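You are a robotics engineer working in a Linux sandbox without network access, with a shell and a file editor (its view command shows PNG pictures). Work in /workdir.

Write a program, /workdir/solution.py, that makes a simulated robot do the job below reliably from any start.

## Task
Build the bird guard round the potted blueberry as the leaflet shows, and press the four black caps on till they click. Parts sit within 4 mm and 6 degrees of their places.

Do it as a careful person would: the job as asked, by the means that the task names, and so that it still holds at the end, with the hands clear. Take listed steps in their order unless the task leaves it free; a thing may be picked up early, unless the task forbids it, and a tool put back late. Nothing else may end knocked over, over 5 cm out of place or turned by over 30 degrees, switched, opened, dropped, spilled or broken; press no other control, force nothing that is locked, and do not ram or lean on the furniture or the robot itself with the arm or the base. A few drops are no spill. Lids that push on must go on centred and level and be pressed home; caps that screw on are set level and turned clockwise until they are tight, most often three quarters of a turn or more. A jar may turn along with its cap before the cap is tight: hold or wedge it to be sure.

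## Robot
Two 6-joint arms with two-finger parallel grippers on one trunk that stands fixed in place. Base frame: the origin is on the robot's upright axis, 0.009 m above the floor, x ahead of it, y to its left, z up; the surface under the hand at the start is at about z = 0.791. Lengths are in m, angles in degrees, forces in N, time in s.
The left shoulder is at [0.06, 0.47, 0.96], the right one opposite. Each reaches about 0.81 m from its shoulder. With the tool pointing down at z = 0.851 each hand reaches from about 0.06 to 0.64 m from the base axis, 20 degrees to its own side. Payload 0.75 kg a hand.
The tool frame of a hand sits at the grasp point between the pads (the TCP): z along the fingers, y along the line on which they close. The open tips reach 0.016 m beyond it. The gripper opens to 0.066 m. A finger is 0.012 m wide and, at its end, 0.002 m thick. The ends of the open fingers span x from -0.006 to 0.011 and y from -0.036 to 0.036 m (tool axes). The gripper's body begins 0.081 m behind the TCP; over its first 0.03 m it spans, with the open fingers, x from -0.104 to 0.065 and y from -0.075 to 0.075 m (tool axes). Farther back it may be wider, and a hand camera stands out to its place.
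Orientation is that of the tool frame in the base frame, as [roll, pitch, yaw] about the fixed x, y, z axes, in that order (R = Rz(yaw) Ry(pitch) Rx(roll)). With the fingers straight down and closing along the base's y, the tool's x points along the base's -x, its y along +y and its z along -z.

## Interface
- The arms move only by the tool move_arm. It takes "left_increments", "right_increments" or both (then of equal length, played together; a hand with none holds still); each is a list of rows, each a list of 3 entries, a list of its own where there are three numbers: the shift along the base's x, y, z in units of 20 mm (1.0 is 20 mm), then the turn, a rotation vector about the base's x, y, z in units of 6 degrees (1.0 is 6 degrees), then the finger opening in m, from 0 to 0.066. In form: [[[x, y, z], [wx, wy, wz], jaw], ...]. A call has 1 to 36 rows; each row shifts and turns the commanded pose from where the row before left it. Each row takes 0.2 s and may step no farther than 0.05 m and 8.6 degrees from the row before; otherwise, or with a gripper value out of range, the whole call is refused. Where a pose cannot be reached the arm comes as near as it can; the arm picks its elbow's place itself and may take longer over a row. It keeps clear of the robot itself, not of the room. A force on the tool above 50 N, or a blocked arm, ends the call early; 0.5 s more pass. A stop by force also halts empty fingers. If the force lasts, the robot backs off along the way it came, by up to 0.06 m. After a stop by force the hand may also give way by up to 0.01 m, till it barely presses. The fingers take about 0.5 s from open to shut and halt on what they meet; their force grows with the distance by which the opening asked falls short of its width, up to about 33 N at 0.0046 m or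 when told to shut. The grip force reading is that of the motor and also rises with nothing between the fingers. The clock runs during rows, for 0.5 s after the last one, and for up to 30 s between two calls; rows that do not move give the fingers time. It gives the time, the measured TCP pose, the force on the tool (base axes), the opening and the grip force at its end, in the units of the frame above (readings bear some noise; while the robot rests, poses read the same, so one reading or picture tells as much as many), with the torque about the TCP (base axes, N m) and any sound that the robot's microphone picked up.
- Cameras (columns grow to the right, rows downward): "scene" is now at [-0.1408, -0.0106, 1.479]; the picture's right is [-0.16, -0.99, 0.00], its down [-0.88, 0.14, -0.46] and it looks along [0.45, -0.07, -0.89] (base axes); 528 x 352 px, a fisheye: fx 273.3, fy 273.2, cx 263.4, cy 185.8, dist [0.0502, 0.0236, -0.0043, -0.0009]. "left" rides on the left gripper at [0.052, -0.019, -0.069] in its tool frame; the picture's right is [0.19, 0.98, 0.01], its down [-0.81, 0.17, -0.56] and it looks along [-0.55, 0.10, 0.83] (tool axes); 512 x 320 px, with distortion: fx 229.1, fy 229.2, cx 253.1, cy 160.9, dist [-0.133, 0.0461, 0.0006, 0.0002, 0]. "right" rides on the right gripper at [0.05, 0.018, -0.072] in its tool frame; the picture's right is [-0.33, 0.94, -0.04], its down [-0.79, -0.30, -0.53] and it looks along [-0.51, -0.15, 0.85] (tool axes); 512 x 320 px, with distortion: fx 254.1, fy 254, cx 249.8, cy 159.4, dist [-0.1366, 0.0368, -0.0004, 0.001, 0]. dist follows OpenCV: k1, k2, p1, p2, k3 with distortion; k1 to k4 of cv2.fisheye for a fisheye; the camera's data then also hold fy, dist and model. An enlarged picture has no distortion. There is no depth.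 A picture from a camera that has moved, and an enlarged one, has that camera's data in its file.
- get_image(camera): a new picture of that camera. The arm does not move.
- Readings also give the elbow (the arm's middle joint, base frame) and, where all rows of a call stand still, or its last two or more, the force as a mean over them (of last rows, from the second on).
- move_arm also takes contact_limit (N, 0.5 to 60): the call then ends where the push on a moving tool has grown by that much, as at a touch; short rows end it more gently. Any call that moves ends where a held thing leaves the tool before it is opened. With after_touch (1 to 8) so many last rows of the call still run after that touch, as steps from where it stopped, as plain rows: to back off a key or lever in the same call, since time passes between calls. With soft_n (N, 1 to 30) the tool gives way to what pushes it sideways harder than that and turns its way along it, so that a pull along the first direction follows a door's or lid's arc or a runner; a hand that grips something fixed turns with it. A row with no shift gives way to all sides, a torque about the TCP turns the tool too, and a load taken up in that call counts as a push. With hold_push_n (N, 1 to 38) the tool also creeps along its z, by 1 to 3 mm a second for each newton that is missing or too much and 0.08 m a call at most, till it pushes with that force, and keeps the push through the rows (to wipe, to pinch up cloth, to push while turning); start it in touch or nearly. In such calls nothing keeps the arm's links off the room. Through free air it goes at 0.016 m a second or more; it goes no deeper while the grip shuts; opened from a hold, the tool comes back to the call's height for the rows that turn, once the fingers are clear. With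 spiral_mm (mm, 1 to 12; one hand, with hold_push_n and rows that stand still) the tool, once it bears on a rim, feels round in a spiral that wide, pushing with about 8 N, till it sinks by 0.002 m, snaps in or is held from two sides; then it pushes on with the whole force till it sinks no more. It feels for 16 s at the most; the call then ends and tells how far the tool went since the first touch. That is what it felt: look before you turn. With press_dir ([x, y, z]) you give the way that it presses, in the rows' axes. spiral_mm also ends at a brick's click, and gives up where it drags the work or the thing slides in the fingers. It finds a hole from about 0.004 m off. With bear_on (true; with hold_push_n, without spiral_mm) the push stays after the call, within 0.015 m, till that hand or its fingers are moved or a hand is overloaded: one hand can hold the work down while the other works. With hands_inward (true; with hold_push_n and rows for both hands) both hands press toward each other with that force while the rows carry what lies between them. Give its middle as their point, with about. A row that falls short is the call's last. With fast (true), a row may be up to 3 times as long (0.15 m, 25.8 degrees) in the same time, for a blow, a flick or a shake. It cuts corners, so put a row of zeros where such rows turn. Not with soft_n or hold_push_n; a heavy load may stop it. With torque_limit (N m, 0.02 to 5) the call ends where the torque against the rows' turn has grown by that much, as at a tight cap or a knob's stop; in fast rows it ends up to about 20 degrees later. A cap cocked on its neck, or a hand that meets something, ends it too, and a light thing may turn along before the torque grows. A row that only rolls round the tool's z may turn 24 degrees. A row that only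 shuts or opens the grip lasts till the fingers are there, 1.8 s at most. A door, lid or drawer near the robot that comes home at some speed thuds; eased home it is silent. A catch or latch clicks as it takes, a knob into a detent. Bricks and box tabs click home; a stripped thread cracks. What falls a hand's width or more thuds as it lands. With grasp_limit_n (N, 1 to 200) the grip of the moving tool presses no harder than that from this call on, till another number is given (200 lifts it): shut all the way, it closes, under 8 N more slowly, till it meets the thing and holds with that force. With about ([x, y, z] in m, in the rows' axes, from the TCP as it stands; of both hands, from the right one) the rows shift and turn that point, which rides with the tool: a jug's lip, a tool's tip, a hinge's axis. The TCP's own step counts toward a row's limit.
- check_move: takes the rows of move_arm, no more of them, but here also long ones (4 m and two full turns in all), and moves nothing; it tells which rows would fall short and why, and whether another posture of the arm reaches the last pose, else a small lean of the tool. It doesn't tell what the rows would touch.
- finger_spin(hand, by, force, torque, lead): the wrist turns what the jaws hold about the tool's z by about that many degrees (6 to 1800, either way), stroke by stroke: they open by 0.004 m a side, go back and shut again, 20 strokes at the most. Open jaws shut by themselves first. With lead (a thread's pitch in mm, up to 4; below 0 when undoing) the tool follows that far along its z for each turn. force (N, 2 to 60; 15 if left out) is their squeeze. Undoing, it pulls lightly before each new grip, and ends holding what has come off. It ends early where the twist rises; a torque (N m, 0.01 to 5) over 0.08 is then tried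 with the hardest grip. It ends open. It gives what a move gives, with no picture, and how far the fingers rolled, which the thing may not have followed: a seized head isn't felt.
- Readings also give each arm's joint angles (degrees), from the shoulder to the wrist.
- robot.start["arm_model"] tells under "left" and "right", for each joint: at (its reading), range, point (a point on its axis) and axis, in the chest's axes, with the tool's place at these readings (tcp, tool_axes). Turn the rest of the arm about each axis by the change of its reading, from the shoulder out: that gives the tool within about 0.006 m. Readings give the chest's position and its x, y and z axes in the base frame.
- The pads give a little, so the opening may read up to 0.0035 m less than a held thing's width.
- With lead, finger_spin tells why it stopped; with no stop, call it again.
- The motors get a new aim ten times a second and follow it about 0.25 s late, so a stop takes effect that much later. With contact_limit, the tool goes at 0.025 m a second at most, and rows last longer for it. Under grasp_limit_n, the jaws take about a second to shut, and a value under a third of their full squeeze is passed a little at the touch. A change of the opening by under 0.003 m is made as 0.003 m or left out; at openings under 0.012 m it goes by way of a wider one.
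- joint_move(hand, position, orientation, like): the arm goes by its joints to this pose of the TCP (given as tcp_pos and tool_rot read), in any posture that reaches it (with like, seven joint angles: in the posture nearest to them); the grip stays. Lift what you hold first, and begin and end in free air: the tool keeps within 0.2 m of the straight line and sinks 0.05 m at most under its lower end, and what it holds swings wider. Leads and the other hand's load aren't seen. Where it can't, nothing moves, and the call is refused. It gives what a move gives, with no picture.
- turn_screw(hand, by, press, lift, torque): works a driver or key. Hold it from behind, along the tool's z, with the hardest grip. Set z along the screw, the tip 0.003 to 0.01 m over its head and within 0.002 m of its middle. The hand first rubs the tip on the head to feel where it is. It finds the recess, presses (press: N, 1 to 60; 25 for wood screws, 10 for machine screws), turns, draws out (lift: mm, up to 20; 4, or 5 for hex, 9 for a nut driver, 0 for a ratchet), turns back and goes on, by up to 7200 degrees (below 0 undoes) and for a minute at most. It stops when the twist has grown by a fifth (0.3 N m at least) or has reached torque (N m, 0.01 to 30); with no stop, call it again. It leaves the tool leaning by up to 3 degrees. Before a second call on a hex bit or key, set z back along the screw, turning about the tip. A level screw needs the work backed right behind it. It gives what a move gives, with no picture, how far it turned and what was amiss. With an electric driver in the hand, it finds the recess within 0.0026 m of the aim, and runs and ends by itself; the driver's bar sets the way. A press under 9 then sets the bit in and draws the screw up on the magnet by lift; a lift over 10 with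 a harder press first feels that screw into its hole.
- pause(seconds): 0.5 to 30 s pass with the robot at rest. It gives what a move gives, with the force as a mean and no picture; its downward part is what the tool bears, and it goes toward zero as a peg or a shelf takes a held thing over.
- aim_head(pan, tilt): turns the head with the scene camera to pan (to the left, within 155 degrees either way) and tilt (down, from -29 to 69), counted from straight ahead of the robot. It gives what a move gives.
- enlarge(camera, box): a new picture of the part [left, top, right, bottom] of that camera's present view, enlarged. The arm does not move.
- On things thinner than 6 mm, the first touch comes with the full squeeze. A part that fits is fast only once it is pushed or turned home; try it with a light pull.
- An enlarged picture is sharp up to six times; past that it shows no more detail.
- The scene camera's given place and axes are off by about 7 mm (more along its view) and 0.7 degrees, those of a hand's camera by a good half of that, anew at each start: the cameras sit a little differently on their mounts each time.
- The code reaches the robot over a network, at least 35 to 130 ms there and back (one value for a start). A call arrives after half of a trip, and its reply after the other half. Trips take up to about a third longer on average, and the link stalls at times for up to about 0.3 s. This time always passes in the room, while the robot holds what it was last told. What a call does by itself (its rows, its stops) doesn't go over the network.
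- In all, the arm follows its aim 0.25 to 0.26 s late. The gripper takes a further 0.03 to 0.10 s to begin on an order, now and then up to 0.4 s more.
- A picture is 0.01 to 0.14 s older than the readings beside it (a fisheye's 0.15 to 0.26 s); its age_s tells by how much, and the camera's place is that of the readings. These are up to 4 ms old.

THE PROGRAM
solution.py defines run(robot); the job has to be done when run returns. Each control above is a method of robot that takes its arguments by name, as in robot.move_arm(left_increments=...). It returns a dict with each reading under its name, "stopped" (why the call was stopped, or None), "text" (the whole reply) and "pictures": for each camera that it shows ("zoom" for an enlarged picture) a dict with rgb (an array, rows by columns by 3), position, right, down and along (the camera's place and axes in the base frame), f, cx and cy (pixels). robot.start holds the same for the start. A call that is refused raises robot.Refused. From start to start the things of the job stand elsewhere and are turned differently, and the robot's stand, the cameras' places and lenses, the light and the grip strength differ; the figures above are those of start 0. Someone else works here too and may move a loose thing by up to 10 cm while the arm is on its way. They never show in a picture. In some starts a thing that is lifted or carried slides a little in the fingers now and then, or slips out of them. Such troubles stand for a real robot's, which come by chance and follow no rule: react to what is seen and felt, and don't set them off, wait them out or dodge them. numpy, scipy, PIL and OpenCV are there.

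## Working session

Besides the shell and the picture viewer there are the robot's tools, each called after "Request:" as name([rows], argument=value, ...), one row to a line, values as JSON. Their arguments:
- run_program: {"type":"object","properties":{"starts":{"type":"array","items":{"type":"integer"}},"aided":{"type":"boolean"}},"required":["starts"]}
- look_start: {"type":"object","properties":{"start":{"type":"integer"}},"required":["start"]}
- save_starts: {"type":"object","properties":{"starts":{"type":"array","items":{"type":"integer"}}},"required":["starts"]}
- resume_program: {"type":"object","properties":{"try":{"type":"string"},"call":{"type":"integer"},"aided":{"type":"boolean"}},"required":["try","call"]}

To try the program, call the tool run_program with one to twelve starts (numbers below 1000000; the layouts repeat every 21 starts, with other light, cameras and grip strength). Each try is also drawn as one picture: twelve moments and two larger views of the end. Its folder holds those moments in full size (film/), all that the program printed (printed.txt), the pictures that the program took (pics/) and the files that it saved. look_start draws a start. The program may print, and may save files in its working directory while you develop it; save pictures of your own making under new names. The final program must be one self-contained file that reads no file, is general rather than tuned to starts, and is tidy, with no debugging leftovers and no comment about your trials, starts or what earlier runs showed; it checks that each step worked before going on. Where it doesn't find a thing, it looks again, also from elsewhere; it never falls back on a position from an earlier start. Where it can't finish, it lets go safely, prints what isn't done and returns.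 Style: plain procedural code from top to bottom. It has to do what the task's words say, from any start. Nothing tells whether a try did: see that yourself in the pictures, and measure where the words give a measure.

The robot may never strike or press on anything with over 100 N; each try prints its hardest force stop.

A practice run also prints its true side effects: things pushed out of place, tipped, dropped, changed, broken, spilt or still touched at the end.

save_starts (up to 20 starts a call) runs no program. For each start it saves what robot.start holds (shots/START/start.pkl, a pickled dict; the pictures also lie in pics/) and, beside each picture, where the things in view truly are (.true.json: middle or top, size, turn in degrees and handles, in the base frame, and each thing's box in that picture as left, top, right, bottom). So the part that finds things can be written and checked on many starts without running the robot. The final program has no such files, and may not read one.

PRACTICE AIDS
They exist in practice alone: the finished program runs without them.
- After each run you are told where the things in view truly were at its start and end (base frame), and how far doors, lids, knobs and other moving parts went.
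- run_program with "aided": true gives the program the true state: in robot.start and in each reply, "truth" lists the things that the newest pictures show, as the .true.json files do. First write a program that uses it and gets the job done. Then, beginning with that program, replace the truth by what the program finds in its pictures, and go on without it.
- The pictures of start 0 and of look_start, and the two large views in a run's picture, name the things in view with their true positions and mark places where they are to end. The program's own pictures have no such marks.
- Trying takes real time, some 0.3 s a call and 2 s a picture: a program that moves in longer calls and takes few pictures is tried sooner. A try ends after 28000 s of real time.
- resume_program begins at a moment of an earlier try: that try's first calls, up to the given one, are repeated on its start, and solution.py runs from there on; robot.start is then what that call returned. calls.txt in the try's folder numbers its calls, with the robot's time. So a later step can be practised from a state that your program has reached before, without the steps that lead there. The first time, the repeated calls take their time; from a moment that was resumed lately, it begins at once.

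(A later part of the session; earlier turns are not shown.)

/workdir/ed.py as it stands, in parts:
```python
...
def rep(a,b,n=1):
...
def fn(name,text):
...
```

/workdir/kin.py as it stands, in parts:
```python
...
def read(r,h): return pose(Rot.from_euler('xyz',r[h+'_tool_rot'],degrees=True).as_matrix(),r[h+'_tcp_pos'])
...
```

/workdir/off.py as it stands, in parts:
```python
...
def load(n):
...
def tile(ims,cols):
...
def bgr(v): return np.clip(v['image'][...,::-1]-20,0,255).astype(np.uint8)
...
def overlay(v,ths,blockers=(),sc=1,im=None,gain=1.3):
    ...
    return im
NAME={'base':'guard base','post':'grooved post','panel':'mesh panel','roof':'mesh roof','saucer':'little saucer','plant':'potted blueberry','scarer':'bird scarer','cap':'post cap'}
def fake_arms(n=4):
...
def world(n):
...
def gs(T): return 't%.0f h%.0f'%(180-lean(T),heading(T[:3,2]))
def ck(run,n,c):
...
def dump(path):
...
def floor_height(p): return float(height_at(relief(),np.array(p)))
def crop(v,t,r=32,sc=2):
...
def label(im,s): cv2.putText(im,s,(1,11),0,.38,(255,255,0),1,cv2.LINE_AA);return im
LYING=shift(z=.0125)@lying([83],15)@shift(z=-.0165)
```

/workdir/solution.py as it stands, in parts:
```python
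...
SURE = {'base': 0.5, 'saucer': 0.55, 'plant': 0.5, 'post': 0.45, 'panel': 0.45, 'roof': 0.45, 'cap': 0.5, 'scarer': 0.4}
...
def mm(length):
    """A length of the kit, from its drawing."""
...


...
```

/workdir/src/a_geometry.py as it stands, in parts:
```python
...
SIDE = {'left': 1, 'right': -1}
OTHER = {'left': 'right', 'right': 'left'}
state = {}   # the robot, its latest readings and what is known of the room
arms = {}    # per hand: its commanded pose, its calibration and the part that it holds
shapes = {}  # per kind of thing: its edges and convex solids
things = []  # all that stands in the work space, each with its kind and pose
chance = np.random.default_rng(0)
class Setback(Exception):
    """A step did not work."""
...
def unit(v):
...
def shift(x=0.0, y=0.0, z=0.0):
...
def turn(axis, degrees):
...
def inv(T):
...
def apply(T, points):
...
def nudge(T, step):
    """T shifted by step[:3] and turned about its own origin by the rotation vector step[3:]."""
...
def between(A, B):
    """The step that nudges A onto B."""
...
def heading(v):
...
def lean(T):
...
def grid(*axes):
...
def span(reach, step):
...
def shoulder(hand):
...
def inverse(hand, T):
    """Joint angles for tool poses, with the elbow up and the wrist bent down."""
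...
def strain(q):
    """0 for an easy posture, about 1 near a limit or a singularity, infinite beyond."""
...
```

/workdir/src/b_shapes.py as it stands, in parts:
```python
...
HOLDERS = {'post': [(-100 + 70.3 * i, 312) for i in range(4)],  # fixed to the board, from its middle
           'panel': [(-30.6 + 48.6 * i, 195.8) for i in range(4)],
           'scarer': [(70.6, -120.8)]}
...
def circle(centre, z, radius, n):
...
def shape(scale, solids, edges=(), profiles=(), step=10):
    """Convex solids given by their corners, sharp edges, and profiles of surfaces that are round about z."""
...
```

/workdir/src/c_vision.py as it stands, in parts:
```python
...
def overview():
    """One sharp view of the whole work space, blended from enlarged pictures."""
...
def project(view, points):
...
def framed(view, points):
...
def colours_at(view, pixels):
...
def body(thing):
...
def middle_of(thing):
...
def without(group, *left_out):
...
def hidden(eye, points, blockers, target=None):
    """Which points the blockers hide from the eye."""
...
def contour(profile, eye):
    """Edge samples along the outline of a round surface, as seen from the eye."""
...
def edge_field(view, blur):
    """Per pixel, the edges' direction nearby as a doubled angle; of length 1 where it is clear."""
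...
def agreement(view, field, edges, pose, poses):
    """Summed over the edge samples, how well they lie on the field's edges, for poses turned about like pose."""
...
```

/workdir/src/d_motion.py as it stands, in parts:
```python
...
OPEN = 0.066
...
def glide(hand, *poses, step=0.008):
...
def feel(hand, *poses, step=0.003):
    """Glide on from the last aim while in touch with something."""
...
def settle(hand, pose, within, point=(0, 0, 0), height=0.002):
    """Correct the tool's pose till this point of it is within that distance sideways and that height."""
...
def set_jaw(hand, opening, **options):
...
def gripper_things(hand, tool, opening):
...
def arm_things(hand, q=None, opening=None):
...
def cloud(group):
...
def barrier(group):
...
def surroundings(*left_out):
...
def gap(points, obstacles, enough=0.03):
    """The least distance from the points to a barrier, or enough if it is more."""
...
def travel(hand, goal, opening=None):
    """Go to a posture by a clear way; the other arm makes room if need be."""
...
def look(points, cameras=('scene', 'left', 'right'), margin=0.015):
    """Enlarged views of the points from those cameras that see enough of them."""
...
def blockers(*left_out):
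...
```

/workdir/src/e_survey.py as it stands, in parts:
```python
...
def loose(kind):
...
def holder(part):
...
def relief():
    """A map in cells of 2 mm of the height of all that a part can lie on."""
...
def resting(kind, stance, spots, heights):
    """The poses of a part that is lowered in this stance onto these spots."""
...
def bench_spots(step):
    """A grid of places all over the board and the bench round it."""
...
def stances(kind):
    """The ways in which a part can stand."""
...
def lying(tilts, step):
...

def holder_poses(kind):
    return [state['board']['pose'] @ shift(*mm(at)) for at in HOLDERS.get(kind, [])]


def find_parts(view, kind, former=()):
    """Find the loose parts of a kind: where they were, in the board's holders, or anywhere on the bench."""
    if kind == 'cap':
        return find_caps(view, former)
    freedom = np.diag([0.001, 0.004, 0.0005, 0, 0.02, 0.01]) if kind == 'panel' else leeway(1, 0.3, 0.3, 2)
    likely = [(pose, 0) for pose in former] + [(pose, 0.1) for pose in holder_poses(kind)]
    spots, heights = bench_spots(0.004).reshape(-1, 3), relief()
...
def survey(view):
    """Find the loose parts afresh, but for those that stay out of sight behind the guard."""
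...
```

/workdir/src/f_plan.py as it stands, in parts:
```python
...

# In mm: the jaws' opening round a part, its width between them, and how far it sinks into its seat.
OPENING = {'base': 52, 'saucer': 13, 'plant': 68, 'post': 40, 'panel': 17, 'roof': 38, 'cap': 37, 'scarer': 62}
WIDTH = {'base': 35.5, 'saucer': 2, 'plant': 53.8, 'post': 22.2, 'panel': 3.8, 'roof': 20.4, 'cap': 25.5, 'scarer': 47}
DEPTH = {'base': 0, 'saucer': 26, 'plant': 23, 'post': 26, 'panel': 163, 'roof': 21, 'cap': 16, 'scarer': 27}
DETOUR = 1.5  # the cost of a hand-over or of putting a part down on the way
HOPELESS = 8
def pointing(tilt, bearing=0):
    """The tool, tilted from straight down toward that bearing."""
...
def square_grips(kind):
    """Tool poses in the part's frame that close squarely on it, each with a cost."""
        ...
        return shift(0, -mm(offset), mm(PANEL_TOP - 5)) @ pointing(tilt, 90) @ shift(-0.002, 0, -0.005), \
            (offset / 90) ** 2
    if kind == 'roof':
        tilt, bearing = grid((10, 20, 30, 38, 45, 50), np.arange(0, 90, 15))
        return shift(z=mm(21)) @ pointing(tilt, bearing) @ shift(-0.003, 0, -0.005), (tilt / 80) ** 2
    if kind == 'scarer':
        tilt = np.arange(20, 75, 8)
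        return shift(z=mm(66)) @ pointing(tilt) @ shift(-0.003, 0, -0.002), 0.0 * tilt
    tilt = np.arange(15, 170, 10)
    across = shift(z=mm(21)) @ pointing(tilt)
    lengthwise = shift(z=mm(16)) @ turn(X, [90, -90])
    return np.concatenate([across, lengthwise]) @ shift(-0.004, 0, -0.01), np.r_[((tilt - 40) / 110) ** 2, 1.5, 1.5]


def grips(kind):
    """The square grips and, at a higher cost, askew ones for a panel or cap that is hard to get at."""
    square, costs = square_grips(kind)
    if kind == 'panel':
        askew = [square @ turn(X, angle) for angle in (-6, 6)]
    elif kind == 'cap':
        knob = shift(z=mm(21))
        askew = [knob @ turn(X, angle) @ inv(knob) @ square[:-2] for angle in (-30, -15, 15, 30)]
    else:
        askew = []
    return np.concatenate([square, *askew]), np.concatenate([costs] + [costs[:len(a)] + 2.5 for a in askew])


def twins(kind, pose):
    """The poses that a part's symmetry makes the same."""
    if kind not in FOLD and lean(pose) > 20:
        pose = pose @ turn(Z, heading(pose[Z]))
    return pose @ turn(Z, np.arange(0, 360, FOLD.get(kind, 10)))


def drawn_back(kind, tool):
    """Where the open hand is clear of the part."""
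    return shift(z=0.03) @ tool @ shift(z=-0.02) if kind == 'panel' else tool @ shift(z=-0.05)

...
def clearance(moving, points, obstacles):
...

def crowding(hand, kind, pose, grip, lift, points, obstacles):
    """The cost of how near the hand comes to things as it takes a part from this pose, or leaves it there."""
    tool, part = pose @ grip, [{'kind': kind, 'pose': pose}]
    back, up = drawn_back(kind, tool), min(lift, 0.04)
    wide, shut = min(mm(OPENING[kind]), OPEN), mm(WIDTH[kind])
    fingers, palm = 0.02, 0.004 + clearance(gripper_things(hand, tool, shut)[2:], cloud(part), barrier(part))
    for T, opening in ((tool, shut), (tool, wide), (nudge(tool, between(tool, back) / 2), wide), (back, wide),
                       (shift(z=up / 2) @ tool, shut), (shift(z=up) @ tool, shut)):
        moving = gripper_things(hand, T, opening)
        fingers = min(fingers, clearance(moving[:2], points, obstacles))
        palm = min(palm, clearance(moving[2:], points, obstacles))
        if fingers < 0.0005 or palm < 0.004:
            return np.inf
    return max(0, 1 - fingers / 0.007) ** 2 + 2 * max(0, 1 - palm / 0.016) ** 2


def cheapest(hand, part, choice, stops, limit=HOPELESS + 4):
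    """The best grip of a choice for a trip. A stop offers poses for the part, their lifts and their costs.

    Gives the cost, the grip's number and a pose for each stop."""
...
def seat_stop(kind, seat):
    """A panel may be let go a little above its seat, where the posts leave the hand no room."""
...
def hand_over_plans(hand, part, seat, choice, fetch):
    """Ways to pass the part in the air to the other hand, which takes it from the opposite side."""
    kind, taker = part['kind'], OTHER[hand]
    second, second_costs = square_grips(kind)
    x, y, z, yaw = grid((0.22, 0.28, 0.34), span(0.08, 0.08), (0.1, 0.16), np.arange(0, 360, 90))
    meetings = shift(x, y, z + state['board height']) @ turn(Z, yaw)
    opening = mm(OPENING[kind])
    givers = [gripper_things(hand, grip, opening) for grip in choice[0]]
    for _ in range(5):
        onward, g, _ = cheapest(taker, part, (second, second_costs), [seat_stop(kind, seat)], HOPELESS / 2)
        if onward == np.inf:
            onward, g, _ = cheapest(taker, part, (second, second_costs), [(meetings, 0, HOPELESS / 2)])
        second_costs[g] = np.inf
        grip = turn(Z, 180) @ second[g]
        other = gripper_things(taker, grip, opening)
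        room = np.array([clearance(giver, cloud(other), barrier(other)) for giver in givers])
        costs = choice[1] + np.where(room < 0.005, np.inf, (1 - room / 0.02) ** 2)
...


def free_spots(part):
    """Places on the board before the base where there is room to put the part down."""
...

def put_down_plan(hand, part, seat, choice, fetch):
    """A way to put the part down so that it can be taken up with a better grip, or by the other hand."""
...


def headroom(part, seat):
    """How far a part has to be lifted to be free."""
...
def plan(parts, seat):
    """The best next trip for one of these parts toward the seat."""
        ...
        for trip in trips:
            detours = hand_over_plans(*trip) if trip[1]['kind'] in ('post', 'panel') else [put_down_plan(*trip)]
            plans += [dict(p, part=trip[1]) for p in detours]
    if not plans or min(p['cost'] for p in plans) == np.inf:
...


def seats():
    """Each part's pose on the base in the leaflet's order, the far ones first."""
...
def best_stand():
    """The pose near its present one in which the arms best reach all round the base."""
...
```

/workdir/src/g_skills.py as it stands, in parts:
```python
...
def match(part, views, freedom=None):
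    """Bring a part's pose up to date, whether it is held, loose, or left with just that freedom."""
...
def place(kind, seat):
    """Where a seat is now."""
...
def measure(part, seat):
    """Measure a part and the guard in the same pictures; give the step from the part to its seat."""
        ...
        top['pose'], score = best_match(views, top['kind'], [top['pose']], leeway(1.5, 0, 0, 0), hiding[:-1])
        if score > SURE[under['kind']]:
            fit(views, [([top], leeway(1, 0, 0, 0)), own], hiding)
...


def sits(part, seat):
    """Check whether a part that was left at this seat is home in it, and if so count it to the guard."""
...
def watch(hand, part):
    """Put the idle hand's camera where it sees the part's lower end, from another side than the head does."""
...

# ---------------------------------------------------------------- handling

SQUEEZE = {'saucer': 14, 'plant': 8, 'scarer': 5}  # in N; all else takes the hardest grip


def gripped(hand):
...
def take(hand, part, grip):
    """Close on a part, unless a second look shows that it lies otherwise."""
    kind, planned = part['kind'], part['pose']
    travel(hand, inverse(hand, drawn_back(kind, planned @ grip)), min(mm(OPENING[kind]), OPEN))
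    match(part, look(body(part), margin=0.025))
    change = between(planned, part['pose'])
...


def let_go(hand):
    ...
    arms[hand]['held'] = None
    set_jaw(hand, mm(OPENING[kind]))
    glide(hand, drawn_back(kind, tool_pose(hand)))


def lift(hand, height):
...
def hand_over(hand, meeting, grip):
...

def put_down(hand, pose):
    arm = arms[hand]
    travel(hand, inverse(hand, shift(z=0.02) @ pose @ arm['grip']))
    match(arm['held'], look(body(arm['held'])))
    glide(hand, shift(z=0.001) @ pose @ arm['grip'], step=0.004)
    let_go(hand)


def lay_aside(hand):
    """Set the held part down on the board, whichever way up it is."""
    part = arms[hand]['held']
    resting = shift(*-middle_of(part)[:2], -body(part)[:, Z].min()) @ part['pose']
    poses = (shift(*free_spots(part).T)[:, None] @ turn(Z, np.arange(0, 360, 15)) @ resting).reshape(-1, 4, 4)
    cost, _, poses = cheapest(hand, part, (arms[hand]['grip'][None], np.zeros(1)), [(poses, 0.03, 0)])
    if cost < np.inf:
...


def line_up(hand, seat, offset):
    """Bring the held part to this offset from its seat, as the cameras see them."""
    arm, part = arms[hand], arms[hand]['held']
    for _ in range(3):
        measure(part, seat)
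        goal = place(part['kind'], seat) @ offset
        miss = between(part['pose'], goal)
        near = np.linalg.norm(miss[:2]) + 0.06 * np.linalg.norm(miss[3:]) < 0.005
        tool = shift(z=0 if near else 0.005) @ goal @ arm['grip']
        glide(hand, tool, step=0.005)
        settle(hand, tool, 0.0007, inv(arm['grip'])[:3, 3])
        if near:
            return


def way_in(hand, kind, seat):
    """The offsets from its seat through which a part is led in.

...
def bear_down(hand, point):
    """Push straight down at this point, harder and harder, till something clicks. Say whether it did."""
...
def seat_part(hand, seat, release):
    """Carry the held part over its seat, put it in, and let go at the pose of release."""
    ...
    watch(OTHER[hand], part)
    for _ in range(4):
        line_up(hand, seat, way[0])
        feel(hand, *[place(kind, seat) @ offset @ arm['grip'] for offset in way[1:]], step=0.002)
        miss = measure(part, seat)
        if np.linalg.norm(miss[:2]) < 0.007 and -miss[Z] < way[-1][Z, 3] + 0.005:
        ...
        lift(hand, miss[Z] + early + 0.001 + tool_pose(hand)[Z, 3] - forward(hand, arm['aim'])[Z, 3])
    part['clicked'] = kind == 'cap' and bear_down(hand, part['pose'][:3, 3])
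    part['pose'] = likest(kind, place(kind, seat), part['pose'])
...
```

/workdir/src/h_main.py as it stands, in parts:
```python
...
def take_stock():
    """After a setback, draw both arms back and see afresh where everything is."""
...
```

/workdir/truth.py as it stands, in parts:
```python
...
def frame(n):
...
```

View /workdir/v/a.jpg

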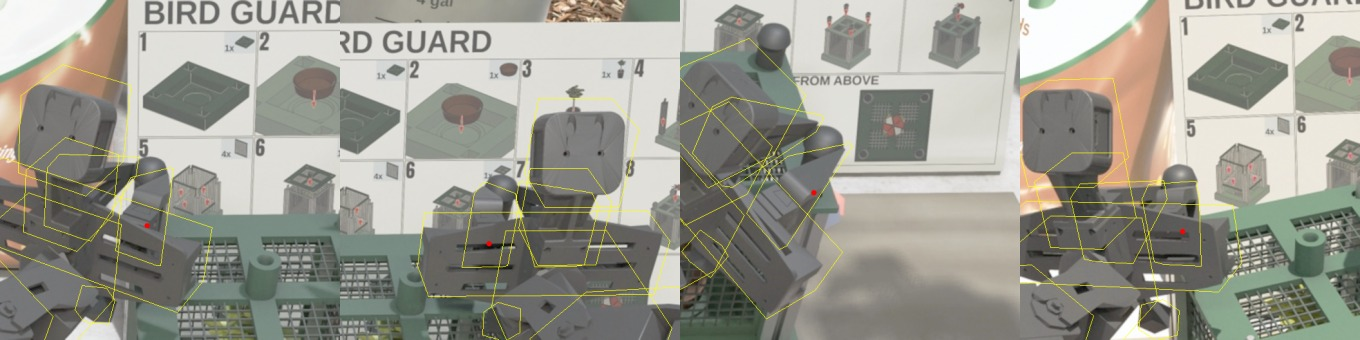

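```bash
cd /workdir && python3 - <<'EOF'
from ed import *
rep("if score > SURE[under['kind']]:","if score > 0.35:")
rep("""# In mm: the jaws' opening round a part, its width between them, and how far it sinks into its seat.
OPENING = {'base': 52, 'saucer': 13, 'plant': 68, 'post': 40, 'panel': 17, 'roof': 38, 'cap': 37, 'scarer': 62}
WIDTH = {""","""# In mm: a part's width between the jaws, by how much they open wider, and how far it sinks into its seat.
WIDTH = {""")
rep("""DEPTH = {'base': 0,""","""SPARE = {'base': 16, 'saucer': 11, 'plant': 14, 'post': 18, 'panel': 13, 'roof': 18, 'cap': 12, 'scarer': 15}
DEPTH = {'base': 0,""")
rep("""    tilt = np.arange(15, 170, 10)
    across = shift(z=mm(21)) @ pointing(tilt)
    lengthwise = shift(z=mm(16)) @ turn(X, [90, -90])
    return np.concatenate([across, lengthwise]) @ shift(-0.004, 0, -0.01), np.r_[((tilt - 40) / 110) ** 2, 1.5, 1.5]
""","""    tilt = np.arange(15, 170, 10)
    return shift(z=mm(21)) @ pointing(tilt) @ shift(-0.004, 0, -0.01), ((tilt - 40) / 110) ** 2
""")
fn('grips','''
def grips(kind):
    """The square grips and, at a higher cost, askew ones for a panel or cap that is hard to get at."""
    square, costs = square_grips(kind)
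    if kind == 'panel':
        askew, extra = np.concatenate([square @ turn(X, angle) for angle in (-6, 6)]), np.tile(costs, 2)
    elif kind == 'cap':
        skew, tilt = grid(span(90, 15), np.arange(-175, 180, 7))
        askew = shift(z=mm(np.where(abs(skew) > 30, 15.5, 21))) @ turn(X, skew) @ pointing(tilt) @ shift(-0.004, 0, -0.012)
        extra = abs(skew) / 60
    else:
        return square, costs
    return np.concatenate([square, askew]), np.r_[costs, extra + 2.5]


def jaw_gap(kind, grip):
    """The opening with which the jaws go round a part, or let it go."""
    width = mm(WIDTH[kind])
    if kind == 'cap':
        points = apply(inv(grip), shapes[kind]['skin'])
        width = 2 * np.abs(points[np.abs(points[:, X] - 0.004) < 0.016, Y]).max()
    return min(width + mm(SPARE[kind]), OPEN)
''')
fn('crowding','''
def crowding(hand, kind, pose, grip, lift, points, obstacles):
    """The cost of how near the arm comes to things as it takes a part from this pose, or leaves it there."""
    tool, part = pose @ grip, [{'kind': kind, 'pose': pose}]
    back, up = drawn_back(kind, tool), min(lift, 0.04)
    wide, shut = jaw_gap(kind, grip), mm(WIDTH[kind])
    fingers, palm = 0.02, 0.004 + clearance(gripper_things(hand, tool, shut)[2:], cloud(part), barrier(part))
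    for T, opening in ((tool, shut), (tool, wide), (nudge(tool, between(tool, back) / 2), wide), (back, wide),
                       (shift(z=up / 2) @ tool, shut), (shift(z=up) @ tool, shut)):
        moving = gripper_things(hand, T, opening)
        fingers = min(fingers, clearance(moving[:2], points, obstacles))
        palm = min(palm, clearance(moving[2:], points, obstacles))
        if fingers < 0.0005 or palm < 0.003:
            return np.inf
    forearms = [arm_things(hand, q, wide)[-1] for q in inverse(hand, np.array([tool, back]))]
    if gap(cloud(forearms), obstacles) < 0:
        return np.inf
    return max(0, 1 - fingers / 0.007) ** 2 + 2 * max(0, 1 - palm / 0.016) ** 2
''')
fn('put_down_plan','''
def put_down_plans(hand, part, seat, choice, fetch):
    """Ways to put the part down so that it can be taken up with a better grip, or by the other hand."""
    kind, spots = part['kind'], free_spots(part)
    grip, costs = square_grips(kind)
    ways = lying([0, *FALLEN[kind]], 30)[11:] if kind == 'cap' else stances(kind)[::2]
    poses = np.array([twins(kind, pose) for stance in ways for pose in resting(kind, stance, spots, relief())])
    tools = poses[:, :, None] @ grip
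    sound = (tools[..., Z, Z] < -0.6) & (np.abs(tools[..., Z, Y]) < (0.05 if kind == 'cap' else 0.4))
    hope = np.full(len(poses), np.inf)
    for taker in SIDE:
        seating = [cheapest(taker, part, (g[None], c[None]), [seat_stop(kind, seat)])[0] for g, c in zip(grip, costs)]
        taking = np.where(sound, strain(inverse(taker, tools)), np.inf)
        hope = np.minimum(hope, (taking + np.minimum(seating, HOPELESS)).min((1, 2)))
    for _ in range(4):
        stop = poses.reshape(-1, 4, 4), 0.03, np.repeat(hope, poses.shape[1])
        cost, g, trip = cheapest(hand, part, choice, fetch + [stop], 2 * HOPELESS)
        if cost == np.inf:
            return
        chosen = np.abs(poses - trip[-1]).max((2, 3)).min(1).argmin()
        stops = [(poses[chosen], 0.035, 0), seat_stop(kind, seat)]
        onward = min(HOPELESS + 4, *(cheapest(taker, part, (grip, costs), stops)[0] for taker in SIDE))
        yield {'cost': cost - hope[chosen] + onward + DETOUR, 'way': 'put down', 'hand': hand, 'grip': choice[0][g],
               'poses': trip}
        if onward < hope[chosen] + 1.5:
            return
        hope[chosen] = onward
''')
rep("""            detours = hand_over_plans(*trip) if trip[1]['kind'] in ('post', 'panel') else [put_down_plan(*trip)]
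            plans += [dict(p, part=trip[1]) for p in detours]""","""            detours = hand_over_plans if trip[1]['kind'] in ('post', 'panel') else put_down_plans
            plans += [dict(p, part=trip[1]) for p in detours(*trip)]""")
rep("min(mm(OPENING[kind]), OPEN))\n    match(","jaw_gap(kind, grip))\n    match(")
rep("    opening = mm(OPENING[kind])\n","    opening = jaw_gap(kind, second[0])\n")
rep("set_jaw(hand, mm(OPENING[kind]))","set_jaw(hand, jaw_gap(kind, arms[hand]['grip']))")
fn('put_down','''
def put_down(hand, pose):
    """Set the held part down in this pose; if it has turned in the fingers, as it hangs."""
    arm, part = arms[hand], arms[hand]['held']
    travel(hand, inverse(hand, shift(z=0.02) @ pose @ arm['grip']))
    with suppress(Setback):
        watch(OTHER[hand], part)
        match(part, look(body(part)))
    if np.linalg.norm(between(part['pose'], pose)[3:]) > 0.1:
        pose = shift(z=body(dict(part, pose=pose))[:, Z].min() - body(part)[:, Z].min()) @ part['pose']
    glide(hand, shift(z=0.001) @ pose @ arm['grip'], step=0.004)
    let_go(hand)
''')
rep("""    resting = shift(*-middle_of(part)[:2], -body(part)[:, Z].min()) @ part['pose']
    poses = (shift(*free_spots(part).T)[:, None] @ turn(Z, np.arange(0, 360, 15)) @ resting).reshape(-1, 4, 4)
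""","""    hanging = turn(Z, np.arange(0, 360, 15)) @ part['pose']
    poses = np.concatenate([resting(part['kind'], stance, free_spots(part), relief()) for stance in hanging])
""")
fn('line_up','''
def line_up(hand, seat, offset):
    """Bring the held part to this offset from its seat, as the cameras see them."""
    arm, part, planned = arms[hand], arms[hand]['held'], arms[hand]['grip']
    for _ in range(3):
        measure(part, seat)
        if np.linalg.norm(between(planned, arm['grip'])[3:]) > 0.2:
            raise Setback(f"the {part['kind']} has turned in the fingers")
        goal = place(part['kind'], seat) @ offset
        miss = between(part['pose'], goal)
        near = np.linalg.norm(miss[:2]) + 0.06 * np.linalg.norm(miss[3:]) < 0.005
        tool = shift(z=0 if near else 0.005) @ goal @ arm['grip']
        glide(hand, tool, step=0.005)
        settle(hand, tool, 0.0007, inv(arm['grip'])[:3, 3])
        if near:
            return
''')
rep("""    for _ in range(4):
        line_up(hand, seat, way[0])
        feel(hand, *[place(kind, seat) @ offset @ arm['grip'] for offset in way[1:]], step=0.002)
""","""    clicks = state['clicks']
    for scope in (0, 0, 0.0008, 0.0012, 0.0012):
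        aside = shift(*chance.normal(0, scope, 2))
        line_up(hand, seat, aside @ way[0])
        feel(hand, *[place(kind, seat) @ aside @ offset @ arm['grip'] for offset in way[1:]], step=0.002)
""")
rep("part['clicked'] = kind == 'cap' and bear_down(hand, part['pose'][:3, 3])","part['clicked'] = kind == 'cap' and (state['clicks'] > clicks or bear_down(hand, part['pose'][:3, 3]))")
rep("""

# ---------------------------------------------------------------- handling
""",'''

def search(kind):
    """Look for a part with the hands' cameras, first where the head's view is blocked."""
    whole, spots = overview(), bench_spots(0.02).reshape(-1, 3) + [0, 0, 0.005]
    obstacles = barrier(surroundings())
    spots = spots[[gap(spot[None], obstacles) > 0 for spot in spots]]
    open_to_head = framed(whole, spots) & ~hidden(whole['eye'][:3, 3], spots, blockers())
    doubt = np.where(open_to_head, 1, 6)
    near = np.linalg.norm(spots[:, None] - spots, axis=2) < 0.11
    while doubt.sum() > 0.1 * len(spots) and not loose(kind):
        best = (near @ doubt).argmax()
        patch, hand = {'kind': 'roof', 'pose': shift(*spots[best])}, 'left' if spots[best, Y] > 0 else 'right'
        doubt[near[best]] = 0
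        with suppress(Setback):
            watch(hand, patch)
        for view in look(body(patch), [hand], 0.04):
            shared = spots[open_to_head & framed(view, spots) & ~hidden(view['eye'][:3, 3], spots, blockers())]
            if len(shared):
                ratios = np.divide(*[colours_at(v, project(v, shared)[None]) for v in (view, whole)])
                view['white'] = whole['white'] * np.median(ratios, axis=(0, 1))
                find_parts(view, kind)


# ---------------------------------------------------------------- handling
''')
fn('advance','''
def candidates(kind, seat):
    """The parts to choose from: one in a hand, else one at the seat, else any that could topple, else all."""
    if not loose(kind):
        take_stock()
    if not loose(kind):
        search(kind)
    if not loose(kind):
        raise Setback(f'no loose {kind} is to be found')
    held = [part for part in loose(kind) if holder(part)]
    there = [part for part in loose(kind) if stands_at(part, place(kind, seat))]
    astray = [part for part in loose(kind) if not any(stands_at(part, pose) for pose in holder_poses(kind))]
    return held or there or astray or loose(kind)


def advance(kind, seat):
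    """Take a part of this kind one step nearer to the seat; say whether it sits there now."""
    parts = candidates(kind, seat)
    if not holder(parts[0]) and stands_at(parts[0], place(kind, seat)) and sits(parts[0], seat):
        return True
    trip = plan(parts, things[0]['pose'] @ seat)
    hand, part = trip['hand'], trip['part']
    if not holder(part):
        part['pose'] = trip['poses'][0]
        if take(hand, part, trip['grip']):
            lift(hand, headroom(part, place(kind, seat)))
            if kind != 'cap':
                match(part, look(body(part), margin=0.025))
    elif not gripped(hand):
        raise Setback(f'the {kind} has slipped out of the {hand} hand')
    elif trip['way'] == 'hand over':
        hand_over(hand, trip['poses'][-1], trip['next grip'])
    elif trip['way'] == 'put down':
        put_down(hand, trip['poses'][-1])
    else:
        seat_part(hand, seat, trip['poses'][-1])
    return False
''')
fn('holder_poses','''
def holder_poses(kind):
    return [state['board']['pose'] @ shift(*mm(at)) for at in HOLDERS.get(kind, [])]


def stands_at(part, pose):
    """Whether a part is about upright in that place, or above it."""
    miss = (part['pose'] - pose)[:3, 3]
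    return np.linalg.norm(miss[:2]) < 0.015 and miss[Z] > -0.01 and lean(part['pose']) < 30
''')
EOF
cat > t13.py <<'EOF'
exec(open('off.py').read())
fake_arms()
for n in map(int,sys.argv[1:]):
    try: world(n)
    except Exception as e: print(n,'no',repr(e)[:50]);continue
    T=frame(n)[5]
    far=[p for p in loose('cap') if min(np.linalg.norm((middle_of(p)-shoulder(h))[:2]) for h in SIDE)>.64]
    if not far: continue
    P=best_stand();things[0]['pose']=P
    for kind,seat in seats():
        if kind not in('cap','scarer') and loose(kind): loose(kind)[0].update(pose=P@seat,fitted=True)
    for part in far:
        p=middle_of(part);u=min((t for t in T if t['name']=='post cap'),key=lambda t:np.linalg.norm(p-t['centre']));s='';t0=time.time()
        for st in LYING[::2]:
            part['pose']=shift(p[0],p[1],floor_height(p))@st
            c=min(cheapest(h,part,grips('cap'),[(twins('cap',part['pose']),.035,0)])[0] for h in SIDE)
            s+='-' if c==np.inf else str(min(9,int(c)))
        print(n,p.round(3),'d%.3f'%min(np.linalg.norm((p-shoulder(h))[:2]) for h in SIDE),(apply(inv(state['board']['pose']),p)/state['scale']).round()[:2],u['tilt'],s,'%.0fs'%(time.time()-t0),flush=True)
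EOF
ls shots | sort -n | tr '\n' ' '; timeout 500 python3 t13.py 34 76 43 22 14 7 18 6
```

```text
0 1 2 3 4 5 6 7 9 12 13 14 15 16 18 19 21 22 23 24 25 27 30 31 32 33 34 35 36 37 39 40 41 42 43 44 45 46 48 49 55 56 60 76 34 [0.67 0.06 0.81] d0.739 [193. 166.] 84 555654555655 4s
76 [0.67 0.06 0.81] d0.738 [192. 166.] 84 555554555655 5s
43 [0.68 0.15 0.81] d0.702 [218. 124.] 84 333312334311 4s
22 [0.68 0.15 0.81] d0.702 [218. 124.] 84 333312334311 4s
14 [0.68 0.13 0.82] d0.709 [173. 232.] 84 23--4334--33 6s
7 [0.69 0.19 0.81] d0.693 [237. 188.] 84 033322033330 3s
18 [0.61 0.08 0.82] d0.677 [167. 162.] 84 13----33--31 7s
```

```bash
cd /workdir && cat > t22.py <<'EOF'
exec(open('off.py').read())
for n,c,kind in ((16,422,'cap'),(23,631,'cap'),(12,680,'cap'),(25,589,'scarer')):
    ck('019',n,c);seat=things[0]['pose']@state['seat'];s='';parts=loose(kind);t0=time.time()
    for hop in range(4):
        try: p=plan(parts,seat)
        except Setback as e: s+='FAIL';break
        part,h=p['part'],p['hand'];parts=[part]
        s+='%s %s %.1f %s | '%(h,p['way'],p['cost'],[inverse(h,P@p['grip']).round().astype(int).tolist() for P in p['poses']])
        arms[h]['held']=None;part['pose']=p['poses'][-1]
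        if p['way']=='seat': break
    print(n,s,'%.0fs'%(time.time()-t0))
EOF
python3 t22.py; cat > t31.py <<'EOF'
"survey regression"
exec(open('off.py').read())
for f in sorted(glob.glob(sys.argv[1])):
    (v,),_,T=dump(f);old=[t for t in things if not t.get('fitted') and t['kind']!='board'];things[:]=without(things,*old);t0=time.time();survey(v)
    new=[t for t in things if not t.get('fitted') and t['kind']!='board']
    print(f[9:-11],*['%s%d%s'%(t['kind'][:2],100*t['score'],'' if any(o['kind']==t['kind'] and np.linalg.norm(middle_of(o)-middle_of(t))<.006 for o in old) else '*') for t in new],len(old),len(new),'%.0fs'%(time.time()-t0),flush=True)
EOF
timeout 500 python3 t31.py 'runs/019_start*/o/006*_survey.pkl'
```

```text
16 left put down 2.1 [[46, 16, 120, -11, 44, -89], [57, 43, 68, -8, 68, -90]] | right seat 0.3 [[64, 43, 74, -23, 42, -132], [23, 35, 63, 52, 54, -72]] |  25s
23 FAIL 1s
12 right seat 3.1 [[74, 42, 72, -22, 63, -11], [14, 15, 112, 91, 79, 53]] |  28s
25 right seat 0.0 [[27, 40, 88, 111, 33, -129], [59, 33, 64, -65, 40, 74]] |  0s
start12/o/0064 sa88 pl76 ro73 po89 po86 po77 po75 pa89 pa83 pa87 pa93 sc79* ca80 ca73 ca72 ca71* 15 16 17s
start15/o/0064 sa93 pl77 ro69 po91 po86 po84 po79 pa82 pa87 pa89 pa96 sc79* ca87 ca82 ca79 15 15 17s
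start16/o/0065 sa91 pl82 ro74 po83 po83 po80 po73 pa85 pa82 pa71 pa69 sc78* ca85 ca85 ca81 15 15 26s
start21/o/0065 sa86 pl82 ro65 po82 po80 po77 po62 pa81 pa80 pa78 pa79 sc64 ca85 ca79 ca79 ca74 16 16 30s
start23/o/0064 sa87 pl74 ro64 po87 po81 po74 po74* pa80 pa91 pa89 pa92 sc63* ca84 ca79 ca76 ca71 15 16 24s
start25/o/0065 sa91 pl82 ro72 po83 po82 po76 po72 pa84 pa78 pa73 pa72 sc81* ca77* 14 13 16s
start3/o/0065 sa93 pl81 ro69 po86 po82 po81 po79 pa88 pa89 pa93 pa87 sc81* ca82 ca73 ca63 15 15 16s
start5/o/0066 sa87 pl78 ro65 po62 po60* po58 po55 pa69 pa85 pa68 pa76 sc80* ca80 ca78 ca74 ca72 15 16 53s
start9/o/0066 sa89 pl79 ro67 po87 po83 po69* po61* pa84 pa89 pa88 pa91 sc79* ca82 ca81 ca81 16 15 32s
```

```bash
cd /workdir && cat > t32.py <<'EOF'
exec(open('off.py').read())
ims=[]
for n in (5,9,23):
    f=glob.glob('runs/019_start%d/o/006*_survey.pkl'%n)[0]
    (v,),_,T=dump(f);old=[t for t in things if not t.get('fitted') and t['kind']!='board'];things[:]=without(things,*old)
    for k in('post','scarer'): find_parts(v,k)
    for t in loose('post')+loose('scarer')+[o for o in old if o['kind']=='scarer']:
        u=min((u for u in T if u['name']==NAME[t['kind']]),key=lambda u:np.linalg.norm(middle_of(t)-u['centre']));print(n,t['kind'],'%.2f'%t['score'],(middle_of(t)-u['centre'])*1000,(apply(inv(state['board']['pose']),t['pose'][:3,3])/state['scale']).round(1))
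    c=project(v,cloud(loose('post')));a,b=c.min(0).astype(int)-10,c.max(0).astype(int)+10
    ims.append(overlay(v,loose('post'),things)[a[1]:b[1],a[0]:b[0]]);ims.append(crop(v,loose('scarer')[0],70,2)[:,40:-40])
cv2.imwrite('v/a.jpg',tile(ims,6),[1,92])
ck('019',23,631)
for p in loose('cap'): print((apply(inv(state['board']['pose']),middle_of(p))/state['scale']).round(1),gs(inv(state['board']['pose'])@p['pose']@turn(X,180)),gap(body(p),barrier(surroundings(p))))
EOF
python3 t32.py
```

```text
5 post 0.62 [-3.94 -0.45 -0.22] [110.7 312.7   0. ]
5 post 0.61 [ 47.73  53.61 -99.36] [244.3 402.6  -0.9]
5 post 0.59 [-4.14 -3.69 -0.24] [-29.9 312.4   0. ]
5 post 0.56 [-5.89 -4.1  -0.28] [-100.8  313.    -0. ]
5 scarer 0.70 [238.74 240.11 -34.73] [290.  160.2  -9.8]
9 post 0.88 [-4.7  -3.64  1.86] [-101.1  312.1   -0.1]
9 post 0.84 [-5.21 -4.25  1.81] [-31.2 312.4  -0.2]
9 post 0.70 [ 93.17  42.29 -97.01] [294.6 382.2  -1. ]
9 post 0.62 [-2.29 -4.36  2.05] [110.5 313.8   0. ]
9 scarer 0.66 [184.22 284.4  -32.63] [289.7 119.8  -9.1]
9 scarer 0.54 [11.8  -4.31  1.48] [  83.7 -118.9    0. ]
23 post 0.87 [ 3.08 -0.14 -0.17] [-100.4  311.6   -0.1]
23 post 0.81 [ 3.47  0.16 -0.23] [-30.6 311.9  -0.1]
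23 post 0.74 [ 3.17  0.44 -0.27] [ 39.3 312.2  -0.2]
23 post 0.67 [ 4.29  1.03 -0.15] [110.4 312.8  -0. ]
23 scarer 0.63 [225.48 332.05 -33.4 ] [300.7 169.9  -9.1]
[-84.5 348.4  -0.3] t82 h31 -0.00051641464
```

View /workdir/v/a.jpg

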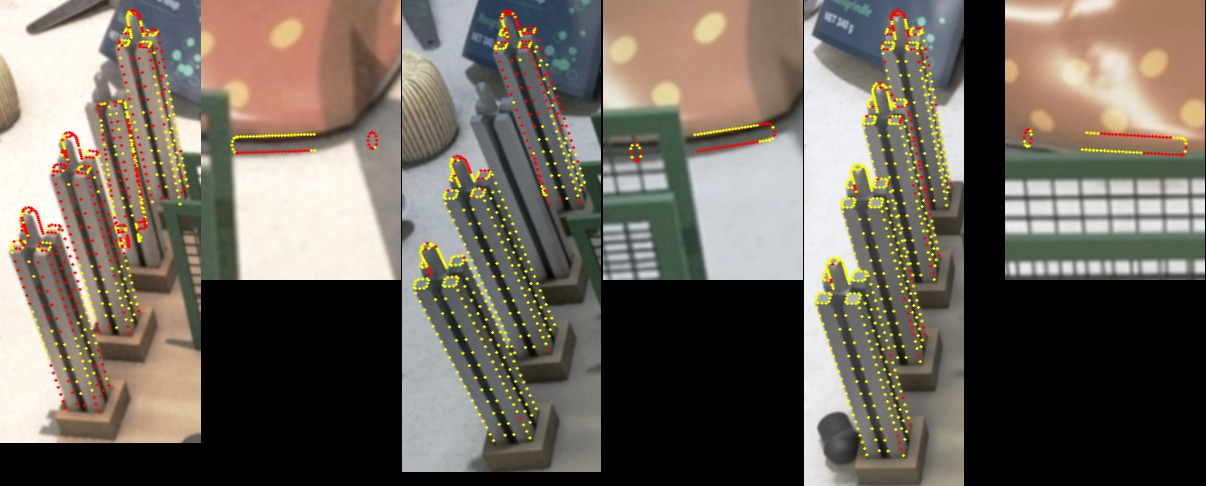

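```bash
cd /workdir && cat > t33.py <<'EOF'
exec(open('off.py').read())
ims=[]
for f in sorted(glob.glob('runs/019_start*/o/006*_survey.pkl')):
    (v,),_,T=dump(f);t={'kind':'scarer','pose':holder_poses('scarer')[0]};things[:]=[]
    u=[u for u in T if u['name']=='bird scarer'][0];print(f[14:16],u,'board %.0f'%heading(state['board']['pose'][:3,0]),'k %.3f'%(state['scale']*1000))
    ims.append(crop(v,t,70,3)[:,110:-110])
cv2.imwrite('v/a.jpg',tile(ims[:7],7),[1,92])
EOF
python3 t33.py; ls runs/019_start25/o | tail -5; ls runs/019_start25/pics | sed -n '8,14p'
```

```text
12 {'name': 'bird scarer', 'centre': [0.507, -0.226, 0.856], 'size': [0.054, 0.054, 0.078], 'yaw': -95.0, 'tilt': 0, 'foot_top_z': [0.818, 0.895]} board -5 k 1.064
15 {'name': 'bird scarer', 'centre': [0.476, -0.221, 0.841], 'size': [0.053, 0.053, 0.076], 'yaw': -91.0, 'tilt': 0, 'foot_top_z': [0.803, 0.88]} board -0 k 1.048
16 {'name': 'bird scarer', 'centre': [0.545, -0.153, 0.846], 'size': [0.05, 0.05, 0.072], 'yaw': -96.0, 'tilt': 0, 'foot_top_z': [0.81, 0.882]} board -6 k 0.989
21 {'name': 'bird scarer', 'centre': [0.578, -0.136, 0.84], 'size': [0.051, 0.051, 0.074], 'yaw': -86.0, 'tilt': 0, 'foot_top_z': [0.803, 0.877]} board 4 k 1.012
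23 {'name': 'bird scarer', 'centre': [0.486, -0.256, 0.848], 'size': [0.052, 0.052, 0.075], 'yaw': -89.0, 'tilt': 0, 'foot_top_z': [0.811, 0.886]} board 1 k 1.025
25 {'name': 'bird scarer', 'centre': [0.56, -0.097, 0.852], 'size': [0.051, 0.051, 0.074], 'yaw': -90.0, 'tilt': 0, 'foot_top_z': [0.815, 0.889]} board 1 k 1.015
3/ {'name': 'bird scarer', 'centre': [0.607, -0.154, 0.841], 'size': [0.052, 0.052, 0.076], 'yaw': -85.0, 'tilt': 0, 'foot_top_z': [0.803, 0.879]} board 5 k 1.030
5/ {'name': 'bird scarer', 'centre': [0.549, -0.192, 0.857], 'size': [0.053, 0.053, 0.076], 'yaw': -95.0, 'tilt': 0, 'foot_top_z': [0.819, 0.895]} board -4 k 1.042
9/ {'name': 'bird scarer', 'centre': [0.557, -0.109, 0.854], 'size': [0.052, 0.052, 0.076], 'yaw': -86.0, 'tilt': 0, 'foot_top_z': [0.816, 0.892]} board 4 k 1.040
0597_survey.pkl
0603_survey.jpg
0603_survey.pkl
0609_survey.jpg
0609_survey.pkl
006_scene.png
007_zoom.json
007_zoom.png
008_zoom.json
008_zoom.png
009_zoom.json
009_zoom.png
```

View /workdir/v/a.jpg

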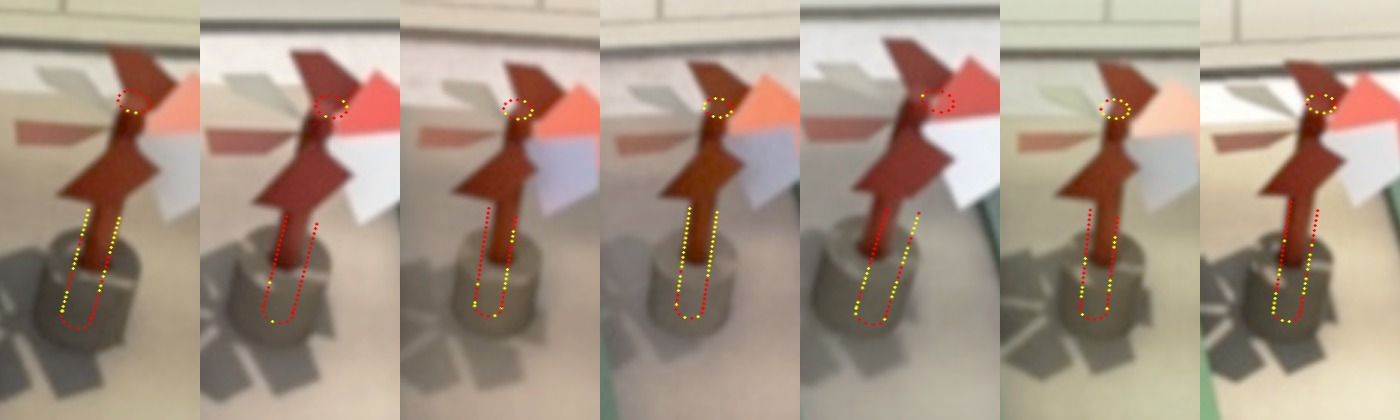

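```bash
cd /workdir && cat > t34.py <<'EOF'
exec(open('off.py').read())
import json
ims=[];V=[]
for n in (3,12,15,25,21):
    (v0,),_,T=dump(glob.glob('runs/019_start%d/o/006*_survey.pkl'%n)[0]);P=holder_poses('scarer')[0]
    S,_=pickle.load(open('runs/019_start%d/cal.pkl'%n,'rb'));g=state['scale']/.00102
    F=[f for f in sorted(glob.glob('runs/019_start%d/pics/0[0-4]*_zoom.json'%n)) if json.load(open(f))['position'][2]<1.4 or json.load(open(f))['position'][0]>0][:len(S)]
    if len(S)!=22: continue
    for f,(h,q,seen) in zip(F,S):
        j=json.load(open(f));im=cv2.imread(f[:-4]+'png')[...,::-1].astype(np.float32)+20
        v={'camera':'scene','image':im,'f':j['f'],'centre':np.array([j['cx'],j['cy']]),'eye':things[0]['pose']@inv(shift(*(g-1)*seen[:3,3])@seen)}
        t={'kind':'scarer','pose':P}
        if framed(v,body(t)).all():
            c=project(v,middle_of(t));r=int(v['f']*.05/np.linalg.norm(v['eye'][:3,3]-P[:3,3]));M=np.float32([[120/r,0,120-c[0]*120/r],[0,120/r,120-c[1]*120/r]])
            w={'camera':'scene','image':cv2.warpAffine(im,M,(240,240),flags=cv2.INTER_CUBIC,borderMode=cv2.BORDER_REPLICATE).clip(20,275),'f':v['f']*120/r,'centre':M@np.r_[v['centre'],1],'eye':inv(P)@v['eye'],'n':n}
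            w['eye'][:3,3]/=state['scale']*1000;V.append(w);ims.append(label(bgr(w).copy(),'%d %d'%(len(V)-1,n)))
pickle.dump(V,open('scarer_views.pkl','wb'));print(len(V));cv2.imwrite('v/a.jpg',tile(ims[:18],6),[1,92])
EOF
python3 t34.py
```

```text
37
```

View /workdir/v/a.jpg

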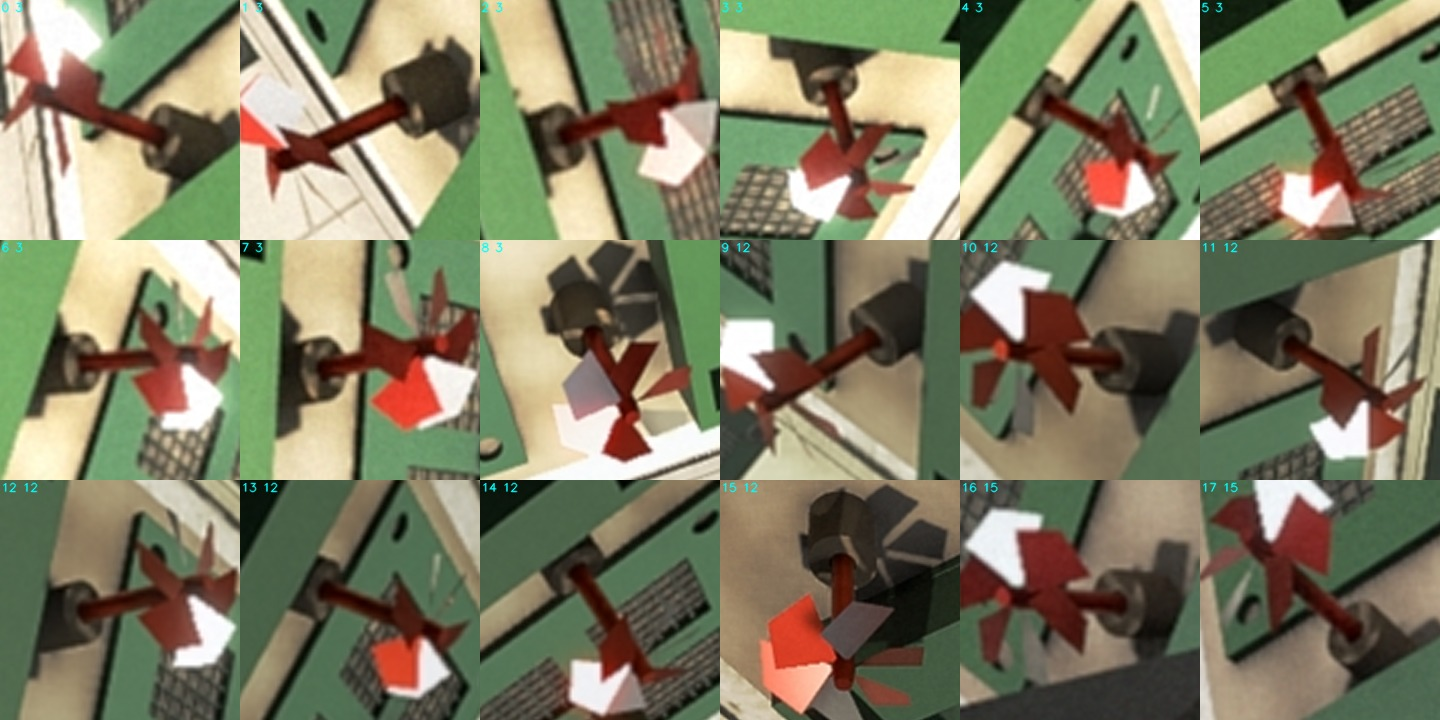

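```bash
cd /workdir && cat > t35.py <<'EOF'
exec(open('off.py').read())
V=pickle.load(open('scarer_views.pkl','rb'))
for v in V: v['image']=cv2.GaussianBlur(v['image'],(0,0),.7)
def model(x):
    yaw,z,pitch,r,top=x[:5];P=np.c_[x[5:].reshape(-1,2),np.zeros(len(x[5:])//2)]
    E=[]
    for a in range(0,360,60):
        Q=apply(shift(z=z)@turn(Z,yaw+a)@turn(X,pitch),P)
        for i in range(len(Q)):
            A,B=Q[i-1],Q[i];E.append(np.c_[A+(B-A)*np.linspace(.12,.88,5)[:,None],np.tile(unit(B-A),(5,1))])
    return np.vstack(E)*[.001,.001,.001,1,1,1]
def edges(v,x,E): return np.vstack([E,*contour(np.array([(x[3],24),(x[3],50)])/1000,v['eye'][:3,3])])
def score(x,blur,reach,step):
    E=model(x);s=0
    for v in V:
        a,b=grid(span(reach,step),span(reach,step));poses=shift(*(v.get('off',0)+a[:,None]*v['eye'][:3,0]+b[:,None]*v['eye'][:3,1]).T)
        e=edges(v,x,E);g=agreement(v,edge_field(v,blur),e,np.eye(4),poses)/len(e);s+=g.max();v['new']=poses[g.argmax(),:3,3]
    return s/len(V)
best=(-1,None)
for yaw in range(0,60,10):
    for pitch in(-45,-30,30,45):
        x=np.array([yaw,65,pitch,3,73,3,0,20,-10,25,3,14,9.]);best=max(best,(score(x,3,.004,.001),x),key=lambda r:r[0])
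s,x=best;print(s,x)
for blur,reach,step,sig,n in((3,.004,.001,1.5,500),(2,.0012,.0006,.8,700),(1,.0006,.0003,.3,700)):
    s=score(x,blur,reach,step)
    for i in range(n):
        y=x+sig*chance.normal(size=len(x))*np.r_[3,.7,3,.3,0,.5,.5,[1]*6]*(chance.random(len(x))<.3);t=score(y,blur,reach,step)
        if t>s: s,x=t,y
    score(x,blur,.004,.0004)
    for v in V: v['off']=v['new']
    print(s,x,np.mean([v['off'] for v in V],0)*1000,flush=True)
ims=[]
for v in [V[i] for i in(2,7,8,10,15,16,12,13,20,24,28,33)]:
    im=bgr(v).copy()
    for p in project(v,edges(v,x,model(x))[:,:3]+v['off']): cv2.circle(im,tuple(np.round(p*8).astype(int).tolist()),7,(255,255,0),-1,cv2.LINE_AA,3)
    ims.append(im)
cv2.imwrite('v/a.jpg',tile(ims,6),[1,92])
EOF
time python3 t35.py
```

```text
0.35446155 [ 40.  65.  30.   3.  73.   3.   0.  20. -10.  25.   3.  14.   9.]
0.4754381 [ 45.72  67.73  28.81   2.27  73.     4.71  -0.22  22.11 -12.93  25.76   0.38  18.07  10.24] [-0.99  1.2  -1.45]
0.5329886 [ 45.72  67.73  29.49   2.42  73.     4.38  -0.45  21.85 -13.48  26.46   0.38  18.33  10.11] [-0.95  1.22 -1.37]
0.5825216 [ 46.09  68.13  29.22   2.57  73.     4.    -0.8   21.8  -13.9   26.54   0.21  18.33  10.32] [-1.05  1.29 -1.52]
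real	0m28.365s
user	0m28.657s
sys	0m0.164s
```

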